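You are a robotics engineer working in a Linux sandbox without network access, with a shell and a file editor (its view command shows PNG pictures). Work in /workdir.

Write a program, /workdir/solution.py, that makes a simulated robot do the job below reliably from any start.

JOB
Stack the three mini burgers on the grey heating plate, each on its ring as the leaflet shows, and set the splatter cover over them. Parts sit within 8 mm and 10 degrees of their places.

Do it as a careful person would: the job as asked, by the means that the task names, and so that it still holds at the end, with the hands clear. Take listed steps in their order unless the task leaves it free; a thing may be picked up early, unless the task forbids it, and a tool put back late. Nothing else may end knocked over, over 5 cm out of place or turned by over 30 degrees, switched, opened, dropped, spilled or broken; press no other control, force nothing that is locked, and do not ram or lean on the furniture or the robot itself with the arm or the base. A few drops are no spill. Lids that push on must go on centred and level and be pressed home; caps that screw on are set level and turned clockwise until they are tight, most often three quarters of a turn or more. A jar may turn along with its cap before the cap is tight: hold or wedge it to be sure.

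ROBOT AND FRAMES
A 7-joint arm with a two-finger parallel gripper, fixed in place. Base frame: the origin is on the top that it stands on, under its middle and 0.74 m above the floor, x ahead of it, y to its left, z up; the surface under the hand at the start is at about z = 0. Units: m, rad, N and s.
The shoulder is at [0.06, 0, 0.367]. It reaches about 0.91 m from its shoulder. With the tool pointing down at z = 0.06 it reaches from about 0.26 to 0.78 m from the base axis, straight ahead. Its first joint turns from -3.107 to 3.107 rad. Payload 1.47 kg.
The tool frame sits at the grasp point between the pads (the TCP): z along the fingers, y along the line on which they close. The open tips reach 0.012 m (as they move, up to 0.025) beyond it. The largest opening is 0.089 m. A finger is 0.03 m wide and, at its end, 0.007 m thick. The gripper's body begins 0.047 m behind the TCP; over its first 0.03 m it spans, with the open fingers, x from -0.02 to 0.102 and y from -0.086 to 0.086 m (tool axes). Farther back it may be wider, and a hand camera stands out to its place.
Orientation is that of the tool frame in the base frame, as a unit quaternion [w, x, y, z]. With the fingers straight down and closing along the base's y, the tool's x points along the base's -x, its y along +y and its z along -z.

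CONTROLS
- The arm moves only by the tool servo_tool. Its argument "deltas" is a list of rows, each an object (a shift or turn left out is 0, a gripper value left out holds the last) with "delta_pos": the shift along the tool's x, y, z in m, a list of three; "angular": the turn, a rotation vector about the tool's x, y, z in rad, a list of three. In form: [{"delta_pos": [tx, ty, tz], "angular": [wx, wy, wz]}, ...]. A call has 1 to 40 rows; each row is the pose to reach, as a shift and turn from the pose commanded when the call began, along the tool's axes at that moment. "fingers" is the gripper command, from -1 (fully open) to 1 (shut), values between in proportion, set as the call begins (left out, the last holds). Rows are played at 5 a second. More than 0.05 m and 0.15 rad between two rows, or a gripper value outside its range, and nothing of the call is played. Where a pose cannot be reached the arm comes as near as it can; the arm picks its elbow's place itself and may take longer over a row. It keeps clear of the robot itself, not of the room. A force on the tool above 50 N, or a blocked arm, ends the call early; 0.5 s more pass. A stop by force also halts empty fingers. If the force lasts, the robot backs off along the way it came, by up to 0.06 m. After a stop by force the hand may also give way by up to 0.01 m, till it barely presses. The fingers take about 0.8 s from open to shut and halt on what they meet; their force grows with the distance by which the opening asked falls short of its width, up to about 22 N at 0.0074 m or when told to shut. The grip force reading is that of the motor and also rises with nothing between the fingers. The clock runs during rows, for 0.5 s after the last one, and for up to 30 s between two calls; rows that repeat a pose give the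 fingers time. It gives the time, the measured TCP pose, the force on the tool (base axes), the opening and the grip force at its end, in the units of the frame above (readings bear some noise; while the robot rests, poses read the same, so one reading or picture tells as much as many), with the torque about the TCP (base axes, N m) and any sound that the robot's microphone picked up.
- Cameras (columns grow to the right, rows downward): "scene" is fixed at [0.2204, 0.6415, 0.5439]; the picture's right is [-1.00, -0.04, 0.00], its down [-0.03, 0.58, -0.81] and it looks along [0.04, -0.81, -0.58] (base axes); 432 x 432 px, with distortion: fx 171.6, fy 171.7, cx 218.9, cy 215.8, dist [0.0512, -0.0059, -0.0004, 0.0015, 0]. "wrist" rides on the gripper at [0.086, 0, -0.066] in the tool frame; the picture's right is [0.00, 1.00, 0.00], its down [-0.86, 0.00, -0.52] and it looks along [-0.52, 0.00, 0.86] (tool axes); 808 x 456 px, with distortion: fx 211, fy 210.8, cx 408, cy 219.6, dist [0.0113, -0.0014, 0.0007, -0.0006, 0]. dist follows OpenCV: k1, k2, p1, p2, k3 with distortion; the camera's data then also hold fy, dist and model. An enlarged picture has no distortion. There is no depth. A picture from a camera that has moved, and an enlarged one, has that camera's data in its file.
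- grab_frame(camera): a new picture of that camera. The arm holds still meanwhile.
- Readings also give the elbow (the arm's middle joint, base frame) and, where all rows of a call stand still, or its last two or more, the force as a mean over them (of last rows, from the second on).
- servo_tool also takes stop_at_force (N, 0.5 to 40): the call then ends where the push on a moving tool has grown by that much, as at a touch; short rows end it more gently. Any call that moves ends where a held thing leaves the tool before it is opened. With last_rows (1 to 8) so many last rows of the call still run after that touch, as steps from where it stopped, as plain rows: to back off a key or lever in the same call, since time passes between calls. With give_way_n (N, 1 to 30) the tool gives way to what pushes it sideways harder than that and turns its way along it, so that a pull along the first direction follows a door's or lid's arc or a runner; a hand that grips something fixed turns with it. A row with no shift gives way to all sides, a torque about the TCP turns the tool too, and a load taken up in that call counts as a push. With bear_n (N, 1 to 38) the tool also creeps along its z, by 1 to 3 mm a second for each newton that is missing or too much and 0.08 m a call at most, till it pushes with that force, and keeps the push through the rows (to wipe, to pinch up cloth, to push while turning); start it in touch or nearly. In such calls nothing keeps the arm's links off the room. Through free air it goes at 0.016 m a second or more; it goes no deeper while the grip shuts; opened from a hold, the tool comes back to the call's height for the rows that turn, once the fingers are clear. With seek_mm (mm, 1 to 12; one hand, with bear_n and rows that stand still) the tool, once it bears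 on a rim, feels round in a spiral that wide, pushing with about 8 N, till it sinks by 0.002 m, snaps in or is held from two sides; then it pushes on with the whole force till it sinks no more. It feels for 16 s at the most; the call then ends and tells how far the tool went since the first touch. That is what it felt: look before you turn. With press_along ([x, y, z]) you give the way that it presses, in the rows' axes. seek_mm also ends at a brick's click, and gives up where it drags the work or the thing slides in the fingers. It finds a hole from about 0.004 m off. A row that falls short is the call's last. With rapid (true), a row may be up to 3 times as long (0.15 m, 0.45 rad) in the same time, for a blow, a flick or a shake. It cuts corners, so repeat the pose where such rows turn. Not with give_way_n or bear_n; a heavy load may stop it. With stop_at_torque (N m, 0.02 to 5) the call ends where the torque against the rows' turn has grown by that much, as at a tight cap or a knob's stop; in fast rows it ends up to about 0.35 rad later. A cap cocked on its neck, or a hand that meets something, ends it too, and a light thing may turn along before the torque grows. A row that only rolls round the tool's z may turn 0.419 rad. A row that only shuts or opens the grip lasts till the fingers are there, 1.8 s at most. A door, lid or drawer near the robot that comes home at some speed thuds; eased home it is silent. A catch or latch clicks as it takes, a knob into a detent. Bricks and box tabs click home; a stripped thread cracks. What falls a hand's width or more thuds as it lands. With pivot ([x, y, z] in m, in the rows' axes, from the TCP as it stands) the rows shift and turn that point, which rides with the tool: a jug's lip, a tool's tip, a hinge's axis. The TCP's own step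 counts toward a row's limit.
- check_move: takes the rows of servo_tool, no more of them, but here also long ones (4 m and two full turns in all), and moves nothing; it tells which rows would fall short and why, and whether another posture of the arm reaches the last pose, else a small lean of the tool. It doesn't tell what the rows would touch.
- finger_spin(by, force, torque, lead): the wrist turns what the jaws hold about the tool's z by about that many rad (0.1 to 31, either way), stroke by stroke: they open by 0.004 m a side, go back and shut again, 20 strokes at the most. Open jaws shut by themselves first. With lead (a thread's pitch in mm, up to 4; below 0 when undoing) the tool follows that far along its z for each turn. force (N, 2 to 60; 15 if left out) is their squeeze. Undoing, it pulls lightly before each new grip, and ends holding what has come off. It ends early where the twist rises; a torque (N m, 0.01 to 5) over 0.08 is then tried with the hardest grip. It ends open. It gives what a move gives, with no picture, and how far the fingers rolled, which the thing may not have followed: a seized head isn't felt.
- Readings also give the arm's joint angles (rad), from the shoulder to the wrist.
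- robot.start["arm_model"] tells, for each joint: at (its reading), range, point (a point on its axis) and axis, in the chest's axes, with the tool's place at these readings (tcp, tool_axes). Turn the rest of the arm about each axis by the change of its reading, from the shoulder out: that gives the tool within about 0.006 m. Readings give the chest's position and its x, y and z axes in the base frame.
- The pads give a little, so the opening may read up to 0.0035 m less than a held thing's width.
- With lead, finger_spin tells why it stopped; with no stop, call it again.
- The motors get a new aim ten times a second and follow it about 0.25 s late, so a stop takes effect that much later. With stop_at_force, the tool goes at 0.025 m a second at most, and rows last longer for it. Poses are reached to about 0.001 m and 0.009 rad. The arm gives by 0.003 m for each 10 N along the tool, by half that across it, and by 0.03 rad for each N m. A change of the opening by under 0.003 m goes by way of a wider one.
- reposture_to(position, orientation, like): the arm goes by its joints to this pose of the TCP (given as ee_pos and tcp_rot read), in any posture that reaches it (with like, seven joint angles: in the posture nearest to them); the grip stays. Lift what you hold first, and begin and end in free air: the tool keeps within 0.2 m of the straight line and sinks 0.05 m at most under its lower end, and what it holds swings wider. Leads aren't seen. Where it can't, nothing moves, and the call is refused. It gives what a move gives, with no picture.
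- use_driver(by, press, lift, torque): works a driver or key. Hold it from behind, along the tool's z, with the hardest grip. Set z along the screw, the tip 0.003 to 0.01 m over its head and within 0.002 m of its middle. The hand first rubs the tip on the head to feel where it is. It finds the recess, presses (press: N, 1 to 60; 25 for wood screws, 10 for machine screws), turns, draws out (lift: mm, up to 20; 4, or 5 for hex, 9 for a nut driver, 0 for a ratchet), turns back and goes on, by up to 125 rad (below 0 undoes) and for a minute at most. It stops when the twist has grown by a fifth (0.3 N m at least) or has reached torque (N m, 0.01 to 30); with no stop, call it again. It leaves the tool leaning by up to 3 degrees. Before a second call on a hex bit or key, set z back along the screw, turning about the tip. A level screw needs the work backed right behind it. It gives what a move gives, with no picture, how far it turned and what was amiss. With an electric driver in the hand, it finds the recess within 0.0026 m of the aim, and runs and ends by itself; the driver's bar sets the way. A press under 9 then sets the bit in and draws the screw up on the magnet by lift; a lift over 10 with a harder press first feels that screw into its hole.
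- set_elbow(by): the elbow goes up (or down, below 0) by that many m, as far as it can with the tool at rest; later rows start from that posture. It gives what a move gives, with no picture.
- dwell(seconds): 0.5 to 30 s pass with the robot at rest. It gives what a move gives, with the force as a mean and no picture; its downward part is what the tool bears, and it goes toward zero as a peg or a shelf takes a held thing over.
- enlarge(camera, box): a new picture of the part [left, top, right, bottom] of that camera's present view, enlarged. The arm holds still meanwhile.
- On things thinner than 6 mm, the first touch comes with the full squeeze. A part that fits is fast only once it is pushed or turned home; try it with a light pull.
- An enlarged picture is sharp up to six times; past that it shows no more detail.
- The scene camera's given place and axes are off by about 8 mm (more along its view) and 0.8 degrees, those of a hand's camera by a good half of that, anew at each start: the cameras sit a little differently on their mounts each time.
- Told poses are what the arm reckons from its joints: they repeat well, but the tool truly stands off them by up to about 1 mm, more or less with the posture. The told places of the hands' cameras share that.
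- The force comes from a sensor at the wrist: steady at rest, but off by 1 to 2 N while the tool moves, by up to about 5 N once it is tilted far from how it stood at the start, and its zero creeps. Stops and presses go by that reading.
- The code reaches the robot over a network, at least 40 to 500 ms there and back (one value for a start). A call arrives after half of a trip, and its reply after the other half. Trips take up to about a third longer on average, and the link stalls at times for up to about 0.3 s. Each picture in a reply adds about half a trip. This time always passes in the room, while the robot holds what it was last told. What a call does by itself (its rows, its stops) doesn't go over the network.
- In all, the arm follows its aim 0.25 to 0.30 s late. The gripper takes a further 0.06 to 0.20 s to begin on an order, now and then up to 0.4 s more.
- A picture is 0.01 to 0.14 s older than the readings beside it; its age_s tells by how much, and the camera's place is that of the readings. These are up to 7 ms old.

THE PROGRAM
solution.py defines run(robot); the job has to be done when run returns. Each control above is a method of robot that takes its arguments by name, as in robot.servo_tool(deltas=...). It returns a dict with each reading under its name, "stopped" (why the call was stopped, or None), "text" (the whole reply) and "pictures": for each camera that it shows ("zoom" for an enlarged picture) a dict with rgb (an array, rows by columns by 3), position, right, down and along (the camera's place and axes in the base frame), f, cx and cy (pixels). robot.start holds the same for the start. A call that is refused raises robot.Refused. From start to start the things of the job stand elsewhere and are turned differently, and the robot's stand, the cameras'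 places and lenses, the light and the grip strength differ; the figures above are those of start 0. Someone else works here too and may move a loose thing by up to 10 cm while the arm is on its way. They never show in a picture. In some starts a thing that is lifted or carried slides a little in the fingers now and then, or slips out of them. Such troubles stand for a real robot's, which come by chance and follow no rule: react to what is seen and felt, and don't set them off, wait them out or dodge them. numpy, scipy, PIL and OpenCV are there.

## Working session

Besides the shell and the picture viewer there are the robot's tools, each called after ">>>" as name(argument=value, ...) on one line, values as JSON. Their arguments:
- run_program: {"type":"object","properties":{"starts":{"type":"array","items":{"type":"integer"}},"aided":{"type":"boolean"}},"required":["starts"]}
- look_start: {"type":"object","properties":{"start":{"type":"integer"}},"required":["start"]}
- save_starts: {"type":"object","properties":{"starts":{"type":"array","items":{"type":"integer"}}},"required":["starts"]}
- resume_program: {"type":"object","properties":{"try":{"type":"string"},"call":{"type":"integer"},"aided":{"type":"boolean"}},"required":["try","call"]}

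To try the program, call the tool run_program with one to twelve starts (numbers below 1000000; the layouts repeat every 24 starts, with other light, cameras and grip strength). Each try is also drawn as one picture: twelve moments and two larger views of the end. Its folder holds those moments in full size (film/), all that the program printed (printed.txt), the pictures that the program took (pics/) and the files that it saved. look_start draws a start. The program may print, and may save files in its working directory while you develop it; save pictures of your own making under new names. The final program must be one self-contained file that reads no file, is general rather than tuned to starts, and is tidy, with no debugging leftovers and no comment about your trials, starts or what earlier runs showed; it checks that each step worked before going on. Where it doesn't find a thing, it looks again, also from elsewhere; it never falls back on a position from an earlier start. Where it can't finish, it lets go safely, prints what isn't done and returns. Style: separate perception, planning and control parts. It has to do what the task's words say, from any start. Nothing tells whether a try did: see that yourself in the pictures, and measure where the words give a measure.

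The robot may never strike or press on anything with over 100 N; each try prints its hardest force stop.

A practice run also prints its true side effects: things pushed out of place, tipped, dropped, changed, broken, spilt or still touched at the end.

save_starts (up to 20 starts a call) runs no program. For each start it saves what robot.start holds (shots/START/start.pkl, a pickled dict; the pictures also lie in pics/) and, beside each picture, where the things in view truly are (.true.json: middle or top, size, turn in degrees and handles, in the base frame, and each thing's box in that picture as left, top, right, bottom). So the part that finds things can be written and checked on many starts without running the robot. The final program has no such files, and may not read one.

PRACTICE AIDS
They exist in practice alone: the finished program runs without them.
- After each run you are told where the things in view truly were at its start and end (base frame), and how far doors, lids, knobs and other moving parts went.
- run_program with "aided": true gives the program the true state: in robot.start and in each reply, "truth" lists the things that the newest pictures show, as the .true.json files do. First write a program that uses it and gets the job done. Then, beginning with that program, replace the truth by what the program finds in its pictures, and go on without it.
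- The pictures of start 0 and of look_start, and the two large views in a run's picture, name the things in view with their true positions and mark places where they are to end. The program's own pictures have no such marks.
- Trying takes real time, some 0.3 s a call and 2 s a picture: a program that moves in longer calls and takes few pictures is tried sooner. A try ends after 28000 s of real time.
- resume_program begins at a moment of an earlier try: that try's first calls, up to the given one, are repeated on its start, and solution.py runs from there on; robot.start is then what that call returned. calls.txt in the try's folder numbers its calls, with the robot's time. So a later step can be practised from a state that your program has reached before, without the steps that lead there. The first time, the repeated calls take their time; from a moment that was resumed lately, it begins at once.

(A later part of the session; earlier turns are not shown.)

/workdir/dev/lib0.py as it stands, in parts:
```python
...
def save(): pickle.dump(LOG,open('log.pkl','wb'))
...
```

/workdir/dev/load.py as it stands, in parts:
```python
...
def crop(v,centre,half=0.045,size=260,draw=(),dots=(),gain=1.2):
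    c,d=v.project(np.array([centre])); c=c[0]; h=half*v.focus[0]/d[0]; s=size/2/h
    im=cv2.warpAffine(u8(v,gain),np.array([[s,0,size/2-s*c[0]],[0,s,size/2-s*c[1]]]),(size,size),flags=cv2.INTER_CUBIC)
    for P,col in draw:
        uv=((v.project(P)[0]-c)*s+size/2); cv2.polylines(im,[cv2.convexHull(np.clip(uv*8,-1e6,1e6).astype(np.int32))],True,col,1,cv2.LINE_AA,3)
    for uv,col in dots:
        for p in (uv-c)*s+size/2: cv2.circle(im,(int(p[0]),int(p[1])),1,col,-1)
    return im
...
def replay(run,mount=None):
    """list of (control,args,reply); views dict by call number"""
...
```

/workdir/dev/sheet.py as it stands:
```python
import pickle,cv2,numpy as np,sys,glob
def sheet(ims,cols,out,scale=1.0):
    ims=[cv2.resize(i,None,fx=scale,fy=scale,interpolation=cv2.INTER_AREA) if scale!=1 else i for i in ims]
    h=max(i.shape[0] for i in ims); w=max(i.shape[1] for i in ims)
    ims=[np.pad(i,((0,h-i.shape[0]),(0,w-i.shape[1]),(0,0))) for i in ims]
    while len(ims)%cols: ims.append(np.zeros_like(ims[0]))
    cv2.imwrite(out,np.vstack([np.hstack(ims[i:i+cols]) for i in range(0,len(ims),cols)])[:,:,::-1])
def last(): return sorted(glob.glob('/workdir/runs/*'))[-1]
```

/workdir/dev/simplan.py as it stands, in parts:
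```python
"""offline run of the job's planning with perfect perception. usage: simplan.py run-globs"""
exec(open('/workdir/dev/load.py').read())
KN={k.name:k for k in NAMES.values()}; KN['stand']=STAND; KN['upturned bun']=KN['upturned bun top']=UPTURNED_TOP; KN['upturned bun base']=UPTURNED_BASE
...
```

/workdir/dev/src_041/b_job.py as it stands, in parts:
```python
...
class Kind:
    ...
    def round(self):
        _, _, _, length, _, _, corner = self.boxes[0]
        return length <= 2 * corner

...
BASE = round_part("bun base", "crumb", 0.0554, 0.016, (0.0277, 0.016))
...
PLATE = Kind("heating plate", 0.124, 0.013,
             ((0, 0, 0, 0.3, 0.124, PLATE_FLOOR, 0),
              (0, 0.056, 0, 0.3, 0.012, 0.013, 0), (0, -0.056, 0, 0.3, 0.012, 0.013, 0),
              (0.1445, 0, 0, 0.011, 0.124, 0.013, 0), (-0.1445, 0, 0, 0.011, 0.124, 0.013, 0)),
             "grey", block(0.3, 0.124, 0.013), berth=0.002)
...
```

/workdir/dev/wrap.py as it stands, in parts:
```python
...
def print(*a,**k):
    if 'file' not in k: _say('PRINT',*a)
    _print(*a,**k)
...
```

```bash
cd /workdir && sed -n 12,48p runs/041_start417/dev.txt | cut -c1-175; python - <<'E'
exec(open('/workdir/dev/load.py').read())
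L,V=replay('041_start417')
for i in V.ids:
    if 45<i<92:
        print(i,[(t.kind.name,t.centre.round(3).tolist(),t.tilt) for t in V[i].truth if t.kind in (PLATE,BASE) and t.centre[1]<-.05])
E
```

```text
  79.8 MOVE bun base [0.261 0.098 0.01 ] -> [ 0.2849 -0.1133  0.006 ]
  84.8 #51 find bun base 1 True at [0.2612 0.0974 0.0178] tilt 0 ERR [-0.8  0.4 -0.2] true tilt 0 sup 1.00 sight 1.00
  88.5 #54 find bun base 1 True at [0.2612 0.0976 0.0178] tilt 0 ERR [-0.8  0.6 -0.2] true tilt 0 sup 1.00 sight 1.00
  88.5 #54 find bun base 2 True at [0.2611 0.0973 0.0176] tilt 0 ERR [-0.9  0.3 -0.4] true tilt 0 sup 1.00 sight 1.00
  88.5 grip twist 0.85 lean -0.15 in hand [ 0.7  0.  26.4]
  95.6 #57 STOP servo_tool stopped in row 1: the held thing left the tool; the commanded pose is now the measured one None [0.3, 0.0, 0.2]
  96.7 squeeze 0.0514 0.0514 1.2
  99.8 #61 held [ 0.3 -0.1 27.1] w 0.0514 g 0.8 at [ 0.2847 -0.113   0.064 ] tilt 1 ERR [-0.3  0.   0. ] true tilt 0 sup 0.97 sight 0.47
  99.8 place False heating plate [ 1.  -1.5] turn 0.008 sup 0.92 sight 0.41
 102.9 #63 STOP servo_tool stopped in row 7: the force on the tool changed by as much as was asked; the commanded pose now lies on the row's line, as far along as the tool got
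 103.7 short 0.0049
 105.0 let go twist -0.51 [-0.56  0.27  0.09  2.83  0.32  0.19  0.19] [0.1, 0.0, -0.3]
 106.0 #67 find bun base 1 False at [ 0.2852 -0.1134  0.014 ] tilt 0 ERR [-1.8 -0.4 -2. ] true tilt 21 sups [1.0, 0.28, 0.31]
 106.0 PRINT Trouble: the bun base is not where it was set down.
 106.0 MOVE bun base [ 0.285 -0.113  0.006] -> [ 0.2849 -0.1133  0.006 ]
 109.7 #69 find bun base 1 True at [ 0.2875 -0.1114  0.014 ] tilt 0 ERR [ 0.5  1.6 -2. ] true tilt 21 sup 0.45 sight 1.00
 112.7 #72 find bun base 1 True at [ 0.2841 -0.1115  0.014 ] tilt 0 ERR [-2.9  1.5 -2. ] true tilt 21 sup 0.48 sight 1.00
 112.7 #72 find bun base 2 True at [ 0.2871 -0.1129  0.0155] tilt 21 ERR [ 0.1  0.1 -0.5] true tilt 21 sup 0.99 sight 1.00
 112.7 grip twist 0.23 lean 0.30 in hand [-6.5  0.  26.9]
 122.9 squeeze 0.0514 0.0522 0.9
 123.7 #78 STOP servo_tool stopped in row 1: the held thing left the tool; the commanded pose is now the measured one None [0.2, -0.1, -0.2]
 126.9 #81 held [-6.  -0.5 27.6] w 0.0522 g 0.8 at [ 0.2846 -0.1126  0.0642] tilt 1 ERR [-0.4  0.4 -2.8] true tilt 1 sup 1.00 sight 0.48
 126.9 place True heating plate [4.7 6.3] turn 0.015 sup 0.03 sight 0.68
 126.9 PRINT Trouble: the plate or a burger is not where it was.
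 131.3 #85 held [-6.8 -0.8 27.9] w 0.0522 g 1.0 at [ 0.2864 -0.1128  0.0656] tilt 21 ERR [-2.6  0.2 -2.4] true tilt 22 sup 1.00 sight 0.50
 131.3 place True heating plate [-2.1  4.9] turn 0.001 sup 0.06 sight 0.75
 131.3 PRINT Setting down failed: the plate or a burger is not where it was.
 135.1 #88 held [-6.8 -1.  27.9] w 0.0522 g 0.6 at [ 0.1636 -0.256   0.0578] tilt 0 ERR [-0.4  1.  -3.2] true tilt 2 sup 1.00 sight 0.50
 138.0 #90 STOP servo_tool stopped in row 5: the force on the tool changed by as much as was asked; the commanded pose now lies on the row's line, as far along as the tool got
 138.9 short 0.0082
 140.1 let go twist 0.68 [-1.46  0.48 -0.13  2.94 -0.71 -0.53 -0.4 ] [-0.1, -0.1, -0.1]
 170.2 SURVEY 15 plate at [ 0.2168 -0.1862  0.0065] tilt 0 ERR [-0.2  0.8 -0.5] true tilt 0 yawerr -0.4 mount [-0.0002 -0.0003 -0.0046] [-0.0068  0.0019  0.0019]
 170.2 MOVE bun base [ 0.165 -0.257  0.013] -> [ 0.2237 -0.2719  0.006 ]
 181.2 #117 find bun base 1 True at [ 0.1642 -0.2571  0.0208] tilt 0 ERR [-0.8  0.9 -0.2] true tilt 0 sup 1.00 sight 1.00
 184.3 #120 find bun base 1 True at [ 0.1642 -0.2573  0.0208] tilt 0 ERR [-0.8  0.7 -0.2] true tilt 0 sup 0.98 sight 1.00
 184.3 #120 find bun base 2 True at [ 0.1642 -0.2571  0.0207] tilt 0 ERR [-0.8  0.9 -0.3] true tilt 0 sup 1.00 sight 1.00
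 184.3 grip twist -0.12 lean -0.00 in hand [ 0.   0.  24.2]
47 [('heating plate', [0.291, -0.2, 0.007], 0)]
49 [('heating plate', [0.291, -0.2, 0.007], 0)]
51 [('heating plate', [0.291, -0.2, 0.007], 0)]
54 [('heating plate', [0.291, -0.2, 0.007], 0)]
61 [('heating plate', [0.291, -0.2, 0.007], 0), ('bun base', [0.285, -0.113, 0.064], 0)]
67 [('heating plate', [0.217, -0.187, 0.007], 0), ('bun base', [0.287, -0.113, 0.016], 21)]
69 [('heating plate', [0.217, -0.187, 0.007], 0), ('bun base', [0.287, -0.113, 0.016], 21)]
72 [('heating plate', [0.217, -0.187, 0.007], 0), ('bun base', [0.287, -0.113, 0.016], 21)]
81 [('heating plate', [0.217, -0.187, 0.007], 0), ('bun base', [0.285, -0.113, 0.067], 1)]
85 [('heating plate', [0.217, -0.187, 0.007], 0), ('bun base', [0.289, -0.113, 0.068], 22)]
88 [('heating plate', [0.217, -0.187, 0.007], 0), ('bun base', [0.164, -0.257, 0.061], 2)]
```

```bash
cd /workdir && cp solution.py dev/sol_042_final.py && md5sum solution.py && ls runs | grep -c "start4[2-4][0-9]$"
```

```text
1d2e3d0b2a1af7265855658941cf0c34  solution.py
0
```

>>> run_program(starts=[420,421,422,423,424,425,426,427,428,429,430,431])

```text
start 420: the program ran to its end; ended at 665 s after 477 calls; force stops 0; side effects: none; picture: runs/042_start420/film.png
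truly, at the start (base frame, m): heating plate middle [0.293, -0.212, 0.007], turned -92.0 degrees; mini bun base middle [0.283, -0.144, 0.014], turned -130.0 degrees; mini patty middle [0.115, -0.598, 0.006], turned -174.0 degrees; cheddar square middle [0.414, -0.608, 0.02], turned -90.0 degrees; tomato slice middle [0.393, -0.736, 0.005], turned 73.0 degrees; mini bun top middle [0.383, 0.163, 0.022], turned -123.0 degrees; mini bun base middle [0.325, 0.305, 0.008], turned 47.0 degrees; mini patty middle [0.063, -0.415, 0.006], turned 4.0 degrees; cheddar square middle [0.414, -0.52, 0.02], turned -90.0 degrees; mini patty middle [0.176, -0.333, 0.006], turned 76.0 degrees; mini bun top middle [0.454, 0.044, 0.012], turned -144.0 degrees; mini bun base middle [0.268, 0.018, 0.018], turned -149.0 degrees; chicken fillet middle [0.266, -0.325, 0.016], turned -170.0 degrees; onion ring middle [0.533, -0.654, 0.006], turned -146.0 degrees; cheddar square middle [0.414, -0.432, 0.02], turned -90.0 degrees; mini bun top middle [0.489, 0.251, 0.012], turned -103.0 degrees
truly, at the end (base frame, m): heating plate middle [0.293, -0.212, 0.007], turned -92.0 degrees; mini bun base middle [0.295, -0.127, 0.014], turned -132.0 degrees; mini patty middle [0.293, -0.212, 0.044], turned -130.0 degrees; cheddar square middle [0.29, -0.298, 0.051], turned -92.0 degrees; tomato slice middle [0.295, -0.127, 0.042], turned -169.0 degrees; mini bun top middle [0.293, -0.213, 0.062], turned 160.0 degrees; mini patty middle [0.295, -0.127, 0.028], turned 62.0 degrees; cheddar square middle [0.297, -0.127, 0.036], turned -2.0 degrees; mini patty middle [0.293, -0.212, 0.028], turned 75.0 degrees; mini bun top middle [0.295, -0.126, 0.059], turned 162.0 degrees; mini bun base middle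 [0.293, -0.213, 0.014], turned 122.0 degrees; chicken fillet middle [0.291, -0.299, 0.029], turned 98.0 degrees; cheddar square middle [0.294, -0.213, 0.036], turned -89.0 degrees; mini bun top middle [0.289, -0.298, 0.065], turned 163.0 degrees; splatter cover middle [0.294, -0.212, 0.057], turned -91.0 degrees; leaflet middle [0.637, -0.271, 0.133], turned -96.0 degrees
Trouble: the bun top is not in the hand.
Trouble: the bun top is not where it was.
Done: the three burgers are stacked and covered.

start 421: the program ran to its end; ended at 743 s after 399 calls; force stops 0; side effects: none; picture: runs/042_start421/film.png
truly, at the start (base frame, m): heating plate middle [0.273, -0.05, 0.007], turned -90.0 degrees; mini bun base middle [0.387, 0.031, 0.008], turned 92.0 degrees; mini patty middle [0.119, -0.435, 0.006], turned 106.0 degrees; cheddar square middle [0.414, -0.458, 0.02], turned -90.0 degrees; tomato slice middle [0.327, -0.293, 0.015], turned -64.0 degrees; mini bun top middle [0.251, 0.215, 0.022], turned 48.0 degrees; mini bun base middle [0.157, 0.386, 0.018], turned 20.0 degrees; mini patty middle [0.129, -0.275, 0.006], turned 81.0 degrees; cheddar square middle [0.414, -0.37, 0.02], turned -90.0 degrees; mini patty middle [0.564, -0.266, 0.006], turned -4.0 degrees; mini bun top middle [0.5, 0.24, 0.012], turned -15.0 degrees; mini bun base middle [0.159, 0.195, 0.018], turned -77.0 degrees; chicken fillet middle [0.153, -0.18, 0.008], turned 29.0 degrees; onion ring middle [0.408, -0.167, 0.006], turned -81.0 degrees; cheddar square middle [0.414, -0.282, 0.02], turned -90.0 degrees; mini bun top middle [0.292, 0.421, 0.018], turned -121.0 degrees
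truly, at the end (base frame, m): heating plate middle [0.273, -0.051, 0.007], turned -90.0 degrees; mini bun base middle [0.273, 0.035, 0.014], turned 78.0 degrees; mini patty middle [0.272, -0.05, 0.044], turned 152.0 degrees; cheddar square middle [0.273, -0.137, 0.051], turned -1.0 degrees; mini bun top middle [0.274, 0.035, 0.059], turned -42.0 degrees; mini bun base middle [0.274, -0.137, 0.014], turned -89.0 degrees; mini patty middle [0.273, -0.051, 0.028], turned 142.0 degrees; cheddar square middle [0.273, 0.035, 0.036], turned -3.0 degrees; mini patty middle [0.273, 0.034, 0.028], turned 40.0 degrees; mini bun top middle [0.273, -0.051, 0.062], turned -135.0 degrees; mini bun base middle [0.274, -0.051, 0.014], turned -107.0 degrees; cheddar square middle [0.274, -0.051, 0.036], turned 1.0 degrees; mini bun top middle [0.272, -0.137, 0.065], turned -164.0 degrees; splatter cover middle [0.274, -0.051, 0.057], turned -90.0 degrees; leaflet middle [0.67, 0.018, 0.133], turned -91.0 degrees; fillings board middle [0.328, -0.37, 0.009], turned -90.0 degrees
Trouble: the bun base is not in the hand.
Trouble: the bun base is not where it was.
Done: the three burgers are stacked and covered.

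start 422: the program ran to its end; ended at 615 s after 383 calls; force stops 0; side effects: none; picture: runs/042_start422/film.png
truly, at the start (base frame, m): heating plate middle [0.263, -0.053, 0.007], turned -92.0 degrees; mini bun base middle [0.268, -0.074, 0.014], turned -117.0 degrees; mini patty middle [0.457, -0.551, 0.006], turned 16.0 degrees; cheddar square middle [0.414, -0.458, 0.02], turned -90.0 degrees; tomato slice middle [0.126, -0.478, 0.005], turned -134.0 degrees; mini bun top middle [0.224, 0.319, 0.022], turned -147.0 degrees; mini bun base middle [0.384, 0.413, 0.008], turned -56.0 degrees; mini patty middle [0.289, -0.382, 0.016], turned 169.0 degrees; cheddar square middle [0.414, -0.37, 0.02], turned -90.0 degrees; mini patty middle [0.298, -0.232, 0.016], turned -63.0 degrees; mini bun top middle [0.171, 0.402, 0.022], turned -9.0 degrees; mini bun base middle [0.16, 0.185, 0.018], turned 103.0 degrees; chicken fillet middle [0.122, -0.256, 0.008], turned -11.0 degrees; onion ring middle [0.601, -0.343, 0.006], turned 10.0 degrees; cheddar square middle [0.414, -0.282, 0.02], turned -90.0 degrees; mini bun top middle [0.432, 0.32, 0.012], turned -16.0 degrees
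truly, at the end (base frame, m): heating plate middle [0.263, -0.053, 0.007], turned -92.0 degrees; mini bun base middle [0.264, -0.052, 0.014], turned -149.0 degrees; mini patty middle [0.263, -0.052, 0.044], turned 118.0 degrees; cheddar square middle [0.261, -0.138, 0.051], turned 1.0 degrees; mini bun top middle [0.266, 0.034, 0.059], turned 164.0 degrees; mini bun base middle [0.261, -0.139, 0.014], turned -148.0 degrees; mini patty middle [0.263, -0.052, 0.028], turned -5.0 degrees; mini bun top middle [0.261, -0.139, 0.065], turned -116.0 degrees; chicken fillet middle [0.261, -0.139, 0.029], turned 47.0 degrees; cheddar square middle [0.265, -0.052, 0.036], turned -3.0 degrees; mini bun top middle [0.263, -0.053, 0.062], turned -2.0 degrees; splatter cover middle [0.264, -0.056, 0.057], turned -92.0 degrees; leaflet middle [0.642, 0.042, 0.133], turned -95.0 degrees; fillings board middle [0.328, -0.37, 0.009], turned -90.0 degrees
Done: the three burgers are stacked and covered.

start 423: the program ran to its end; ended at 603 s after 387 calls; force stops 0; side effects: none; picture: runs/042_start423/film.png
truly, at the start (base frame, m): heating plate middle [0.282, 0.141, 0.007], turned -96.0 degrees; mini bun base middle [0.175, 0.562, 0.018], turned 151.0 degrees; mini patty middle [0.575, -0.187, 0.006], turned -135.0 degrees; cheddar square middle [0.414, -0.258, 0.02], turned -90.0 degrees; tomato slice middle [0.269, -0.157, 0.015], turned -19.0 degrees; mini bun top middle [0.469, 0.588, 0.012], turned 173.0 degrees; mini bun base middle [0.097, 0.416, 0.018], turned -41.0 degrees; mini patty middle [0.431, -0.4, 0.006], turned -112.0 degrees; cheddar square middle [0.414, -0.17, 0.02], turned -90.0 degrees; mini patty middle [0.233,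 -0.37, 0.006], turned 86.0 degrees; mini bun top middle [0.388, 0.552, 0.012], turned -173.0 degrees; mini bun base middle [0.192, 0.401, 0.018], turned 18.0 degrees; chicken fillet middle [0.328, -0.082, 0.018], turned -90.0 degrees; cheddar square middle [0.414, -0.082, 0.02], turned -90.0 degrees; mini bun top middle [0.452, 0.467, 0.012], turned 175.0 degrees; splatter cover middle [0.452, 0.178, 0.051], turned -103.0 degrees
truly, at the end (base frame, m): heating plate middle [0.282, 0.141, 0.007], turned -96.0 degrees; mini bun base middle [0.273, 0.055, 0.014], turned 71.0 degrees; mini patty middle [0.282, 0.14, 0.028], turned -96.0 degrees; cheddar square middle [0.273, 0.056, 0.051], turned -3.0 degrees; mini bun top middle [0.275, 0.056, 0.065], turned -118.0 degrees; mini bun base middle [0.282, 0.141, 0.014], turned -102.0 degrees; mini patty middle [0.28, 0.14, 0.044], turned -9.0 degrees; cheddar square middle [0.291, 0.227, 0.036], turned 86.0 degrees; mini patty middle [0.29, 0.227, 0.028], turned -174.0 degrees; mini bun top middle [0.282, 0.141, 0.062], turned -166.0 degrees; mini bun base middle [0.291, 0.225, 0.014], turned -17.0 degrees; chicken fillet middle [0.274, 0.055, 0.029], turned -67.0 degrees; cheddar square middle [0.283, 0.142, 0.036], turned 83.0 degrees; mini bun top middle [0.291, 0.227, 0.059], turned 126.0 degrees; splatter cover middle [0.282, 0.141, 0.057], turned -96.0 degrees; leaflet middle [0.666, 0.182, 0.133], turned -89.0 degrees
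Trouble: the bun top is not in the hand.
Done: the three burgers are stacked and covered.

start 424: the program ran to its end; ended at 649 s after 411 calls; force stops 0; side effects: none; picture: runs/042_start424/film.png
truly, at the start (base frame, m): heating plate middle [0.242, 0.061, 0.007], turned -93.0 degrees; mini bun base middle [0.269, 0.56, 0.008], turned -75.0 degrees; mini patty middle [0.533, -0.425, 0.006], turned 137.0 degrees; cheddar square middle [0.414, -0.358, 0.02], turned -90.0 degrees; tomato slice middle [0.288, -0.334, 0.015], turned 146.0 degrees; mini bun top middle [0.511, 0.294, 0.012], turned 106.0 degrees; mini bun base middle [0.226, 0.093, 0.014], turned 132.0 degrees; mini patty middle [0.237, -0.039, 0.012], turned 77.0 degrees; cheddar square middle [0.414, -0.27, 0.02], turned -90.0 degrees; mini patty middle [0.11, -0.405, 0.006], turned 13.0 degrees; mini bun top middle [0.221, 0.366, 0.022], turned -122.0 degrees; mini bun base middle [0.169, 0.496, 0.018], turned 121.0 degrees; chicken fillet middle [0.203, -0.258, 0.018], turned -112.0 degrees; onion ring middle [0.507, -0.257, 0.006], turned -50.0 degrees; cheddar square middle [0.414, -0.182, 0.02], turned -90.0 degrees; mini bun top middle [0.428, 0.442, 0.012], turned -107.0 degrees
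truly, at the end (base frame, m): heating plate middle [0.242, 0.061, 0.007], turned -93.0 degrees; mini bun base middle [0.236, -0.024, 0.014], turned -150.0 degrees; mini patty middle [0.243, 0.061, 0.044], turned -107.0 degrees; cheddar square middle [0.238, -0.025, 0.051], turned -4.0 degrees; mini bun top middle [0.242, 0.061, 0.062], turned 88.0 degrees; mini bun base middle [0.244, 0.061, 0.014], turned 143.0 degrees; mini patty middle [0.243, 0.06, 0.028], turned -166.0 degrees; cheddar square middle [0.249, 0.146, 0.036], turned -3.0 degrees; mini bun top middle [0.247, 0.146, 0.059], turned -140.0 degrees; chicken fillet middle [0.238, -0.025, 0.029], turned -146.0 degrees; cheddar square middle [0.243, 0.061, 0.036], turned -3.0 degrees; mini bun top middle [0.238, -0.025, 0.065], turned -169.0 degrees; splatter cover middle [0.243, 0.061, 0.057], turned -93.0 degrees; leaflet middle [0.665, 0.03, 0.133], turned -93.0 degrees
Done: the three burgers are stacked and covered.

start 425: the program ran to its end; ended at 518 s after 343 calls; force stops 0; side effects: none; picture: runs/042_start425/film.png
truly, at the start (base frame, m): heating plate middle [0.294, -0.207, 0.007], turned -84.0 degrees; mini bun base middle [0.163, -0.018, 0.017], turned -100.0 degrees; mini patty middle [0.117, -0.501, 0.006], turned -105.0 degrees; cheddar square middle [0.414, -0.608, 0.02], turned -90.0 degrees; tomato slice middle [0.322, -0.437, 0.015], turned -91.0 degrees; mini bun top middle [0.422, 0.192, 0.012], turned 143.0 degrees; mini bun base middle [0.259, 0.014, 0.018], turned 73.0 degrees; mini patty middle [0.081, -0.25, 0.006], turned -179.0 degrees; cheddar square middle [0.414, -0.52, 0.02], turned -90.0 degrees; mini patty middle [0.165, -0.275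, 0.006], turned 12.0 degrees; mini bun top middle [0.246, 0.093, 0.022], turned -99.0 degrees; mini bun base middle [0.297, 0.304, 0.008], turned -65.0 degrees; chicken fillet middle [0.217, -0.517, 0.018], turned 90.0 degrees; onion ring middle [0.142, -0.606, 0.006], turned 167.0 degrees; cheddar square middle [0.414, -0.432, 0.02], turned -90.0 degrees; mini bun top middle [0.474, 0.027, 0.012], turned 177.0 degrees
truly, at the end (base frame, m): heating plate middle [0.294, -0.207, 0.007], turned -84.0 degrees; mini bun base middle [0.296, -0.209, 0.014], turned 163.0 degrees; mini patty middle [0.294, -0.207, 0.044], turned -37.0 degrees; cheddar square middle [0.304, -0.293, 0.051], turned -84.0 degrees; mini bun top middle [0.303, -0.292, 0.065], turned 58.0 degrees; mini bun base middle [0.284, -0.121, 0.014], turned 62.0 degrees; mini patty middle [0.285, -0.121, 0.028], turned -113.0 degrees; cheddar square middle [0.285, -0.121, 0.036], turned 8.0 degrees; mini patty middle [0.294, -0.207, 0.028], turned 48.0 degrees; mini bun top middle [0.285, -0.122, 0.059], turned -138.0 degrees; chicken fillet middle [0.303, -0.292, 0.029], turned 112.0 degrees; cheddar square middle [0.294, -0.207, 0.036], turned -81.0 degrees; mini bun top middle [0.294, -0.207, 0.062], turned 107.0 degrees; splatter cover middle [0.295, -0.208, 0.057], turned -84.0 degrees; leaflet middle [0.662, -0.22, 0.133], turned -90.0 degrees; fillings board middle [0.328, -0.52, 0.009], turned -90.0 degrees
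Done: the three burgers are stacked and covered.

start 426: the program ran to its end; ended at 696 s after 389 calls; force stops 0; side effects: none; picture: runs/042_start426/film.png
truly, at the start (base frame, m): heating plate middle [0.25, 0.136, 0.007], turned -97.0 degrees; mini bun base middle [0.41, 0.641, 0.008], turned 17.0 degrees; mini patty middle [0.326, -0.204, 0.016], turned -123.0 degrees; cheddar square middle [0.414, -0.258, 0.02], turned -90.0 degrees; tomato slice middle [0.225, 0.029, 0.011], turned 61.0 degrees; mini bun top middle [0.265, 0.384, 0.022], turned -10.0 degrees; mini bun base middle [0.284, 0.199, 0.016], turned 33.0 degrees; mini patty middle [0.135, -0.192, 0.006], turned -70.0 degrees; cheddar square middle [0.414, -0.17, 0.02], turned -90.0 degrees; mini patty middle [0.368, -0.371, 0.006], turned 90.0 degrees; mini bun top middle [0.439, 0.398, 0.012], turned -157.0 degrees; mini bun base middle [0.427, 0.538, 0.008], turned 8.0 degrees; chicken fillet middle [0.217, -0.183, 0.018], turned -171.0 degrees; onion ring middle [0.641, -0.132, 0.006], turned 23.0 degrees; cheddar square middle [0.414, -0.082, 0.02], turned -90.0 degrees; mini bun top middle [0.242, 0.489, 0.022], turned -78.0 degrees
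truly, at the end (base frame, m): heating plate middle [0.25, 0.136, 0.007], turned -97.0 degrees; mini bun base middle [0.24, 0.051, 0.014], turned -5.0 degrees; mini patty middle [0.26, 0.22, 0.028], turned -25.0 degrees; mini bun top middle [0.26, 0.221, 0.059], turned -32.0 degrees; mini bun base middle [0.258, 0.22, 0.014], turned 87.0 degrees; mini patty middle [0.25, 0.136, 0.028], turned 58.0 degrees; cheddar square middle [0.26, 0.222, 0.036], turned 83.0 degrees; mini patty middle [0.249, 0.136, 0.044], turned -172.0 degrees; mini bun top middle [0.25, 0.136, 0.062], turned -179.0 degrees; mini bun base middle [0.251, 0.136, 0.014], turned -14.0 degrees; chicken fillet middle [0.239, 0.05, 0.029], turned -59.0 degrees; onion ring middle [0.238, 0.051, 0.043], turned 105.0 degrees; cheddar square middle [0.249, 0.136, 0.036], turned 86.0 degrees; mini bun top middle [0.238, 0.051, 0.065], turned -144.0 degrees; splatter cover middle [0.249, 0.136, 0.057], turned -97.0 degrees; leaflet middle [0.636, 0.182, 0.133], turned -81.0 degrees
Done: the three burgers are stacked and covered.

start 427: the program ran to its end; ended at 540 s after 372 calls; force stops 0; side effects: none; picture: runs/042_start427/film.png
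truly, at the start (base frame, m): heating plate middle [0.293, -0.142, 0.007], turned -91.0 degrees; mini bun base middle [0.289, -0.093, 0.014], turned 3.0 degrees; mini patty middle [0.592, -0.55, 0.006], turned 66.0 degrees; cheddar square middle [0.414, -0.558, 0.02], turned -90.0 degrees; tomato slice middle [0.311, -0.241, 0.011], turned 97.0 degrees; mini bun top middle [0.282, 0.166, 0.022], turned -144.0 degrees; mini bun base middle [0.357, 0.218, 0.018], turned -88.0 degrees; mini patty middle [0.044, -0.375, 0.006], turned 159.0 degrees; cheddar square middle [0.414, -0.47, 0.02], turned -90.0 degrees; mini patty middle [0.276, -0.693, 0.006], turned -52.0 degrees; mini bun top middle [0.435, 0.068, 0.012], turned -49.0 degrees; mini bun base middle [0.269, 0.067, 0.018], turned 120.0 degrees; chicken fillet middle [0.242, -0.348, 0.018], turned 59.0 degrees; onion ring middle [0.29, -0.444, 0.016], turned 46.0 degrees; cheddar square middle [0.414, -0.382, 0.02], turned -90.0 degrees; mini bun top middle [0.285, 0.318, 0.022], turned -59.0 degrees
truly, at the end (base frame, m): heating plate middle [0.293, -0.142, 0.007], turned -91.0 degrees; mini bun base middle [0.295, -0.057, 0.014], turned 17.0 degrees; mini patty middle [0.295, -0.057, 0.028], turned 126.0 degrees; cheddar square middle [0.291, -0.228, 0.051], turned -3.0 degrees; tomato slice middle [0.295, -0.057, 0.042], turned 82.0 degrees; mini bun top middle [0.293, -0.142, 0.062], turned 155.0 degrees; mini bun base middle [0.291, -0.229, 0.014], turned -165.0 degrees; mini patty middle [0.293, -0.141, 0.028], turned -169.0 degrees; cheddar square middle [0.294, -0.056, 0.036], turned -1.0 degrees; mini patty middle [0.293, -0.142, 0.044], turned -69.0 degrees; mini bun top middle [0.295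, -0.056, 0.059], turned -50.0 degrees; mini bun base middle [0.293, -0.143, 0.014], turned 29.0 degrees; chicken fillet middle [0.291, -0.229, 0.029], turned 89.0 degrees; onion ring middle [0.291, -0.228, 0.043], turned 59.0 degrees; cheddar square middle [0.293, -0.143, 0.036], turned -1.0 degrees; mini bun top middle [0.291, -0.229, 0.065], turned -165.0 degrees
Done: the three burgers are stacked and covered.

start 428: the program ran to its end; ended at 523 s after 366 calls; force stops 0; side effects: none; picture: runs/042_start428/film.png
truly, at the start (base frame, m): heating plate middle [0.285, 0.257, 0.007], turned -91.0 degrees; mini bun base middle [0.294, 0.349, 0.014], turned 51.0 degrees; mini patty middle [0.203, -0.137, 0.016], turned 105.0 degrees; cheddar square middle [0.414, -0.158, 0.02], turned -90.0 degrees; tomato slice middle [0.293, -0.063, 0.015], turned 62.0 degrees; mini bun top middle [0.238, 0.603, 0.022], turned 53.0 degrees; mini bun base middle [0.223, 0.461, 0.018], turned -95.0 degrees; mini patty middle [0.123, -0.225, 0.006], turned -74.0 degrees; cheddar square middle [0.414, -0.07, 0.02], turned -90.0 degrees; mini patty middle [0.243, 0.05, 0.016], turned -22.0 degrees; mini bun top middle [0.46, 0.544, 0.012], turned 92.0 degrees; mini bun base middle [0.257, 0.782, 0.008], turned -148.0 degrees; chicken fillet middle [0.13, 0.273, 0.008], turned 153.0 degrees; onion ring middle [0.332, -0.186, 0.016], turned 39.0 degrees; cheddar square middle [0.414, 0.018, 0.02], turned -90.0 degrees; mini bun top middle [0.538, 0.649, 0.012], turned -164.0 degrees
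truly, at the end (base frame, m): heating plate middle [0.285, 0.257, 0.007], turned -91.0 degrees; cheddar square middle [0.284, 0.171, 0.051], turned -2.0 degrees; mini bun top middle [0.287, 0.343, 0.059], turned 29.0 degrees; mini bun base middle [0.285, 0.257, 0.014], turned -125.0 degrees; mini patty middle [0.284, 0.258, 0.044], turned 61.0 degrees; cheddar square middle [0.286, 0.344, 0.036], turned 89.0 degrees; mini patty middle [0.285, 0.257, 0.028], turned 23.0 degrees; mini bun top middle [0.285, 0.257, 0.062], turned 76.0 degrees; mini bun base middle [0.284, 0.169, 0.014], turned -134.0 degrees; chicken fillet middle [0.284, 0.17, 0.029], turned 92.0 degrees; onion ring middle [0.283, 0.171, 0.043], turned 113.0 degrees; cheddar square middle [0.285, 0.258, 0.036], turned -91.0 degrees; mini bun top middle [0.284, 0.17, 0.065], turned -91.0 degrees; splatter cover middle [0.285, 0.257, 0.057], turned -91.0 degrees; leaflet middle [0.661, 0.238, 0.133], turned -92.0 degrees; bun board middle [0.308, 0.57, 0.005], turned -90.0 degrees
Done: the three burgers are stacked and covered.

start 429: the program ran to its end; ended at 713 s after 395 calls; force stops 0; side effects: none; picture: runs/042_start429/film.png
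truly, at the start (base frame, m): heating plate middle [0.273, -0.15, 0.007], turned -90.0 degrees; mini bun base middle [0.309, 0.366, 0.008], turned 173.0 degrees; mini patty middle [0.083, -0.401, 0.006], turned 50.0 degrees; cheddar square middle [0.414, -0.558, 0.02], turned -90.0 degrees; tomato slice middle [0.1, -0.209, 0.005], turned -35.0 degrees; mini bun top middle [0.251, -0.054, 0.02], turned -144.0 degrees; mini bun base middle [0.202, 0.225, 0.018], turned -55.0 degrees; mini patty middle [0.268, -0.437, 0.016], turned 5.0 degrees; cheddar square middle [0.414, -0.47, 0.02], turned -90.0 degrees; mini patty middle [0.511, -0.472, 0.006], turned 125.0 degrees; mini bun top middle [0.321, 0.122, 0.022], turned 6.0 degrees; mini bun base middle [0.481, 0.099, 0.008], turned -84.0 degrees; chicken fillet middle [0.262, -0.199, 0.014], turned 145.0 degrees; onion ring middle [0.276, -0.358, 0.016], turned 24.0 degrees; cheddar square middle [0.414, -0.382, 0.02], turned -90.0 degrees; mini bun top middle [0.467, 0.194, 0.012], turned 117.0 degrees
truly, at the end (base frame, m): heating plate middle [0.273, -0.15, 0.007], turned -90.0 degrees; mini bun base middle [0.272, -0.237, 0.014], turned 68.0 degrees; mini patty middle [0.273, -0.063, 0.028], turned 126.0 degrees; cheddar square middle [0.272, -0.232, 0.051], turned -93.0 degrees; tomato slice middle [0.274, -0.065, 0.042], turned 41.0 degrees; mini bun top middle [0.273, -0.236, 0.065], turned -158.0 degrees; mini bun base middle [0.273, -0.151, 0.014], turned -160.0 degrees; mini patty middle [0.272, -0.149, 0.028], turned 34.0 degrees; cheddar square middle [0.274, -0.065, 0.036], turned -1.0 degrees; mini patty middle [0.271, -0.15, 0.044], turned 140.0 degrees; mini bun top middle [0.273, -0.065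, 0.059], turned -24.0 degrees; mini bun base middle [0.273, -0.064, 0.014], turned -131.0 degrees; chicken fillet middle [0.273, -0.235, 0.029], turned 113.0 degrees; onion ring middle [0.273, -0.234, 0.043], turned 24.0 degrees; cheddar square middle [0.273, -0.15, 0.036], turned -1.0 degrees; mini bun top middle [0.273, -0.149, 0.062], turned -4.0 degrees
Done: the three burgers are stacked and covered.

start 430: the program ran to its end; ended at 587 s after 378 calls; force stops 0; side effects: none; picture: runs/042_start430/film.png
truly, at the start (base frame, m): heating plate middle [0.288, 0.156, 0.007], turned -85.0 degrees; mini bun base middle [0.16, 0.065, 0.008], turned 107.0 degrees; mini patty middle [0.2, -0.037, 0.016], turned -118.0 degrees; cheddar square middle [0.414, -0.258, 0.02], turned -90.0 degrees; tomato slice middle [0.551, -0.105, 0.005], turned -95.0 degrees; mini bun top middle [0.3, 0.268, 0.02], turned -113.0 degrees; mini bun base middle [0.147, 0.648, 0.018], turned 91.0 degrees; mini patty middle [0.057, -0.263, 0.006], turned -101.0 degrees; cheddar square middle [0.414, -0.17, 0.02], turned -90.0 degrees; mini patty middle [0.139, -0.352, 0.006], turned -170.0 degrees; mini bun top middle [0.141, 0.43, 0.022], turned -132.0 degrees; mini bun base middle [0.414, 0.539, 0.008], turned 37.0 degrees; chicken fillet middle [0.236, -0.199, 0.018], turned -13.0 degrees; onion ring middle [0.331, -0.089, 0.016], turned 161.0 degrees; cheddar square middle [0.414, -0.082, 0.02], turned -90.0 degrees; mini bun top middle [0.288, 0.42, 0.018], turned 70.0 degrees
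truly, at the end (base frame, m): heating plate middle [0.288, 0.156, 0.007], turned -85.0 degrees; mini bun base middle [0.296, 0.07, 0.014], turned 175.0 degrees; mini patty middle [0.287, 0.155, 0.028], turned -52.0 degrees; cheddar square middle [0.297, 0.07, 0.051], turned 5.0 degrees; mini bun top middle [0.279, 0.241, 0.059], turned 145.0 degrees; mini bun base middle [0.287, 0.155, 0.014], turned 36.0 degrees; mini patty middle [0.279, 0.242, 0.028], turned 38.0 degrees; cheddar square middle [0.28, 0.241, 0.036], turned 5.0 degrees; mini patty middle [0.287, 0.155, 0.044], turned -59.0 degrees; mini bun top middle [0.295, 0.069, 0.065], turned 172.0 degrees; mini bun base middle [0.278, 0.241, 0.014], turned 21.0 degrees; chicken fillet middle [0.296, 0.07, 0.029], turned 53.0 degrees; onion ring middle [0.296, 0.07, 0.043], turned -148.0 degrees; cheddar square middle [0.287, 0.156, 0.036], turned 4.0 degrees; mini bun top middle [0.288, 0.156, 0.062], turned 104.0 degrees; splatter cover middle [0.288, 0.156, 0.057], turned -85.0 degrees
Done: the three burgers are stacked and covered.

start 431: the program ran to its end; ended at 619 s after 370 calls; force stops 0; side effects: none; picture: runs/042_start431/film.png
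truly, at the start (base frame, m): heating plate middle [0.238, 0.155, 0.007], turned -98.0 degrees; mini bun base middle [0.262, 0.187, 0.014], turned -160.0 degrees; mini patty middle [0.115, -0.32, 0.006], turned 99.0 degrees; cheddar square middle [0.414, -0.258, 0.02], turned -90.0 degrees; tomato slice middle [0.33, -0.228, 0.015], turned 149.0 degrees; mini bun top middle [0.295, 0.635, 0.018], turned 129.0 degrees; mini bun base middle [0.42, 0.46, 0.008], turned -65.0 degrees; mini patty middle [0.297, -0.362, 0.006], turned 129.0 degrees; cheddar square middle [0.414, -0.17, 0.02], turned -90.0 degrees; mini patty middle [0.208, -0.099, 0.016], turned -122.0 degrees; mini bun top middle [0.48, 0.365, 0.012], turned 147.0 degrees; mini bun base middle [0.16, 0.425, 0.018], turned 32.0 degrees; chicken fillet middle [0.314, -0.059, 0.018], turned 44.0 degrees; onion ring middle [0.493, -0.225, 0.006], turned -1.0 degrees; cheddar square middle [0.414, -0.082, 0.02], turned -90.0 degrees; mini bun top middle [0.15, 0.583, 0.022], turned -76.0 degrees
truly, at the end (base frame, m): heating plate middle [0.238, 0.155, 0.007], turned -98.0 degrees; mini bun base middle [0.238, 0.154, 0.014], turned -124.0 degrees; mini patty middle [0.25, 0.239, 0.028], turned -149.0 degrees; cheddar square middle [0.226, 0.069, 0.051], turned 81.0 degrees; mini bun top middle [0.225, 0.069, 0.065], turned 123.0 degrees; mini bun base middle [0.227, 0.07, 0.014], turned -88.0 degrees; mini patty middle [0.238, 0.154, 0.044], turned -134.0 degrees; cheddar square middle [0.25, 0.239, 0.036], turned 81.0 degrees; mini patty middle [0.238, 0.156, 0.028], turned -25.0 degrees; mini bun top middle [0.25, 0.24, 0.059], turned 155.0 degrees; mini bun base middle [0.251, 0.239, 0.014],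 turned 9.0 degrees; chicken fillet middle [0.228, 0.069, 0.029], turned 97.0 degrees; onion ring middle [0.226, 0.069, 0.043], turned 51.0 degrees; cheddar square middle [0.238, 0.155, 0.036], turned 82.0 degrees; mini bun top middle [0.239, 0.155, 0.062], turned -113.0 degrees; splatter cover middle [0.239, 0.155, 0.057], turned 82.0 degrees
Done: the three burgers are stacked and covered.
```

```bash
cd /workdir && md5sum solution.py dev/sol_042_final.py runs/042_start431/solution.py; ls runs/042_start427/pics | tail -3; python - <<'E'
from PIL import Image
import glob
W=Image.new('RGB',(1448,456*2))
for i,r in enumerate(('042_start427','042_start429')):
    last=sorted(glob.glob(f'/workdir/runs/{r}/pics/*wrist*.png'))[-1]; print(last)
    W.paste(Image.open(last).convert('RGB'),(0,456*i))
    W.paste(Image.open(f'/workdir/runs/{r}/film.png').crop((640,600,1280,1000)),(808,456*i))
W.save('/tmp/ends.png')
E
```

```text
1d2e3d0b2a1af7265855658941cf0c34  solution.py
1d2e3d0b2a1af7265855658941cf0c34  dev/sol_042_final.py
1d2e3d0b2a1af7265855658941cf0c34  runs/042_start431/solution.py
405_wrist.png
412_wrist.json
412_wrist.png
/workdir/runs/042_start427/pics/412_wrist.png
/workdir/runs/042_start429/pics/442_wrist.png
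```

View /tmp/ends.png

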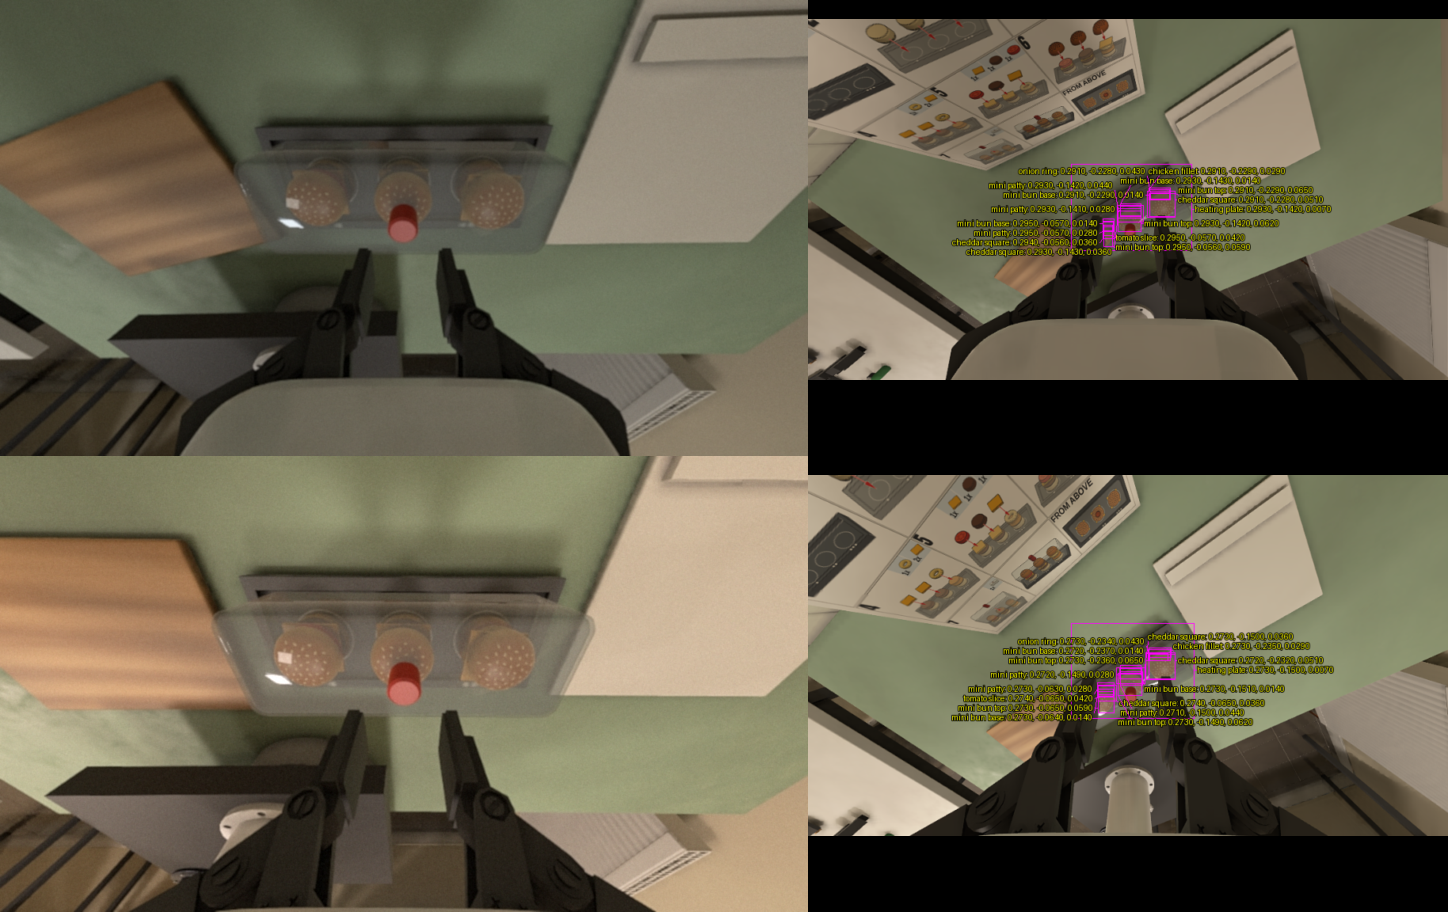

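```bash
cd /workdir && md5sum solution.py dev/sol_042_final.py && wc -l solution.py && python -m py_compile solution.py && grep -n -i -E "truth|open\(|pickle|np\.load|imwrite|\.save\(" solution.py | head
```

```text
1d2e3d0b2a1af7265855658941cf0c34  solution.py
1d2e3d0b2a1af7265855658941cf0c34  dev/sol_042_final.py
2147 solution.py
```

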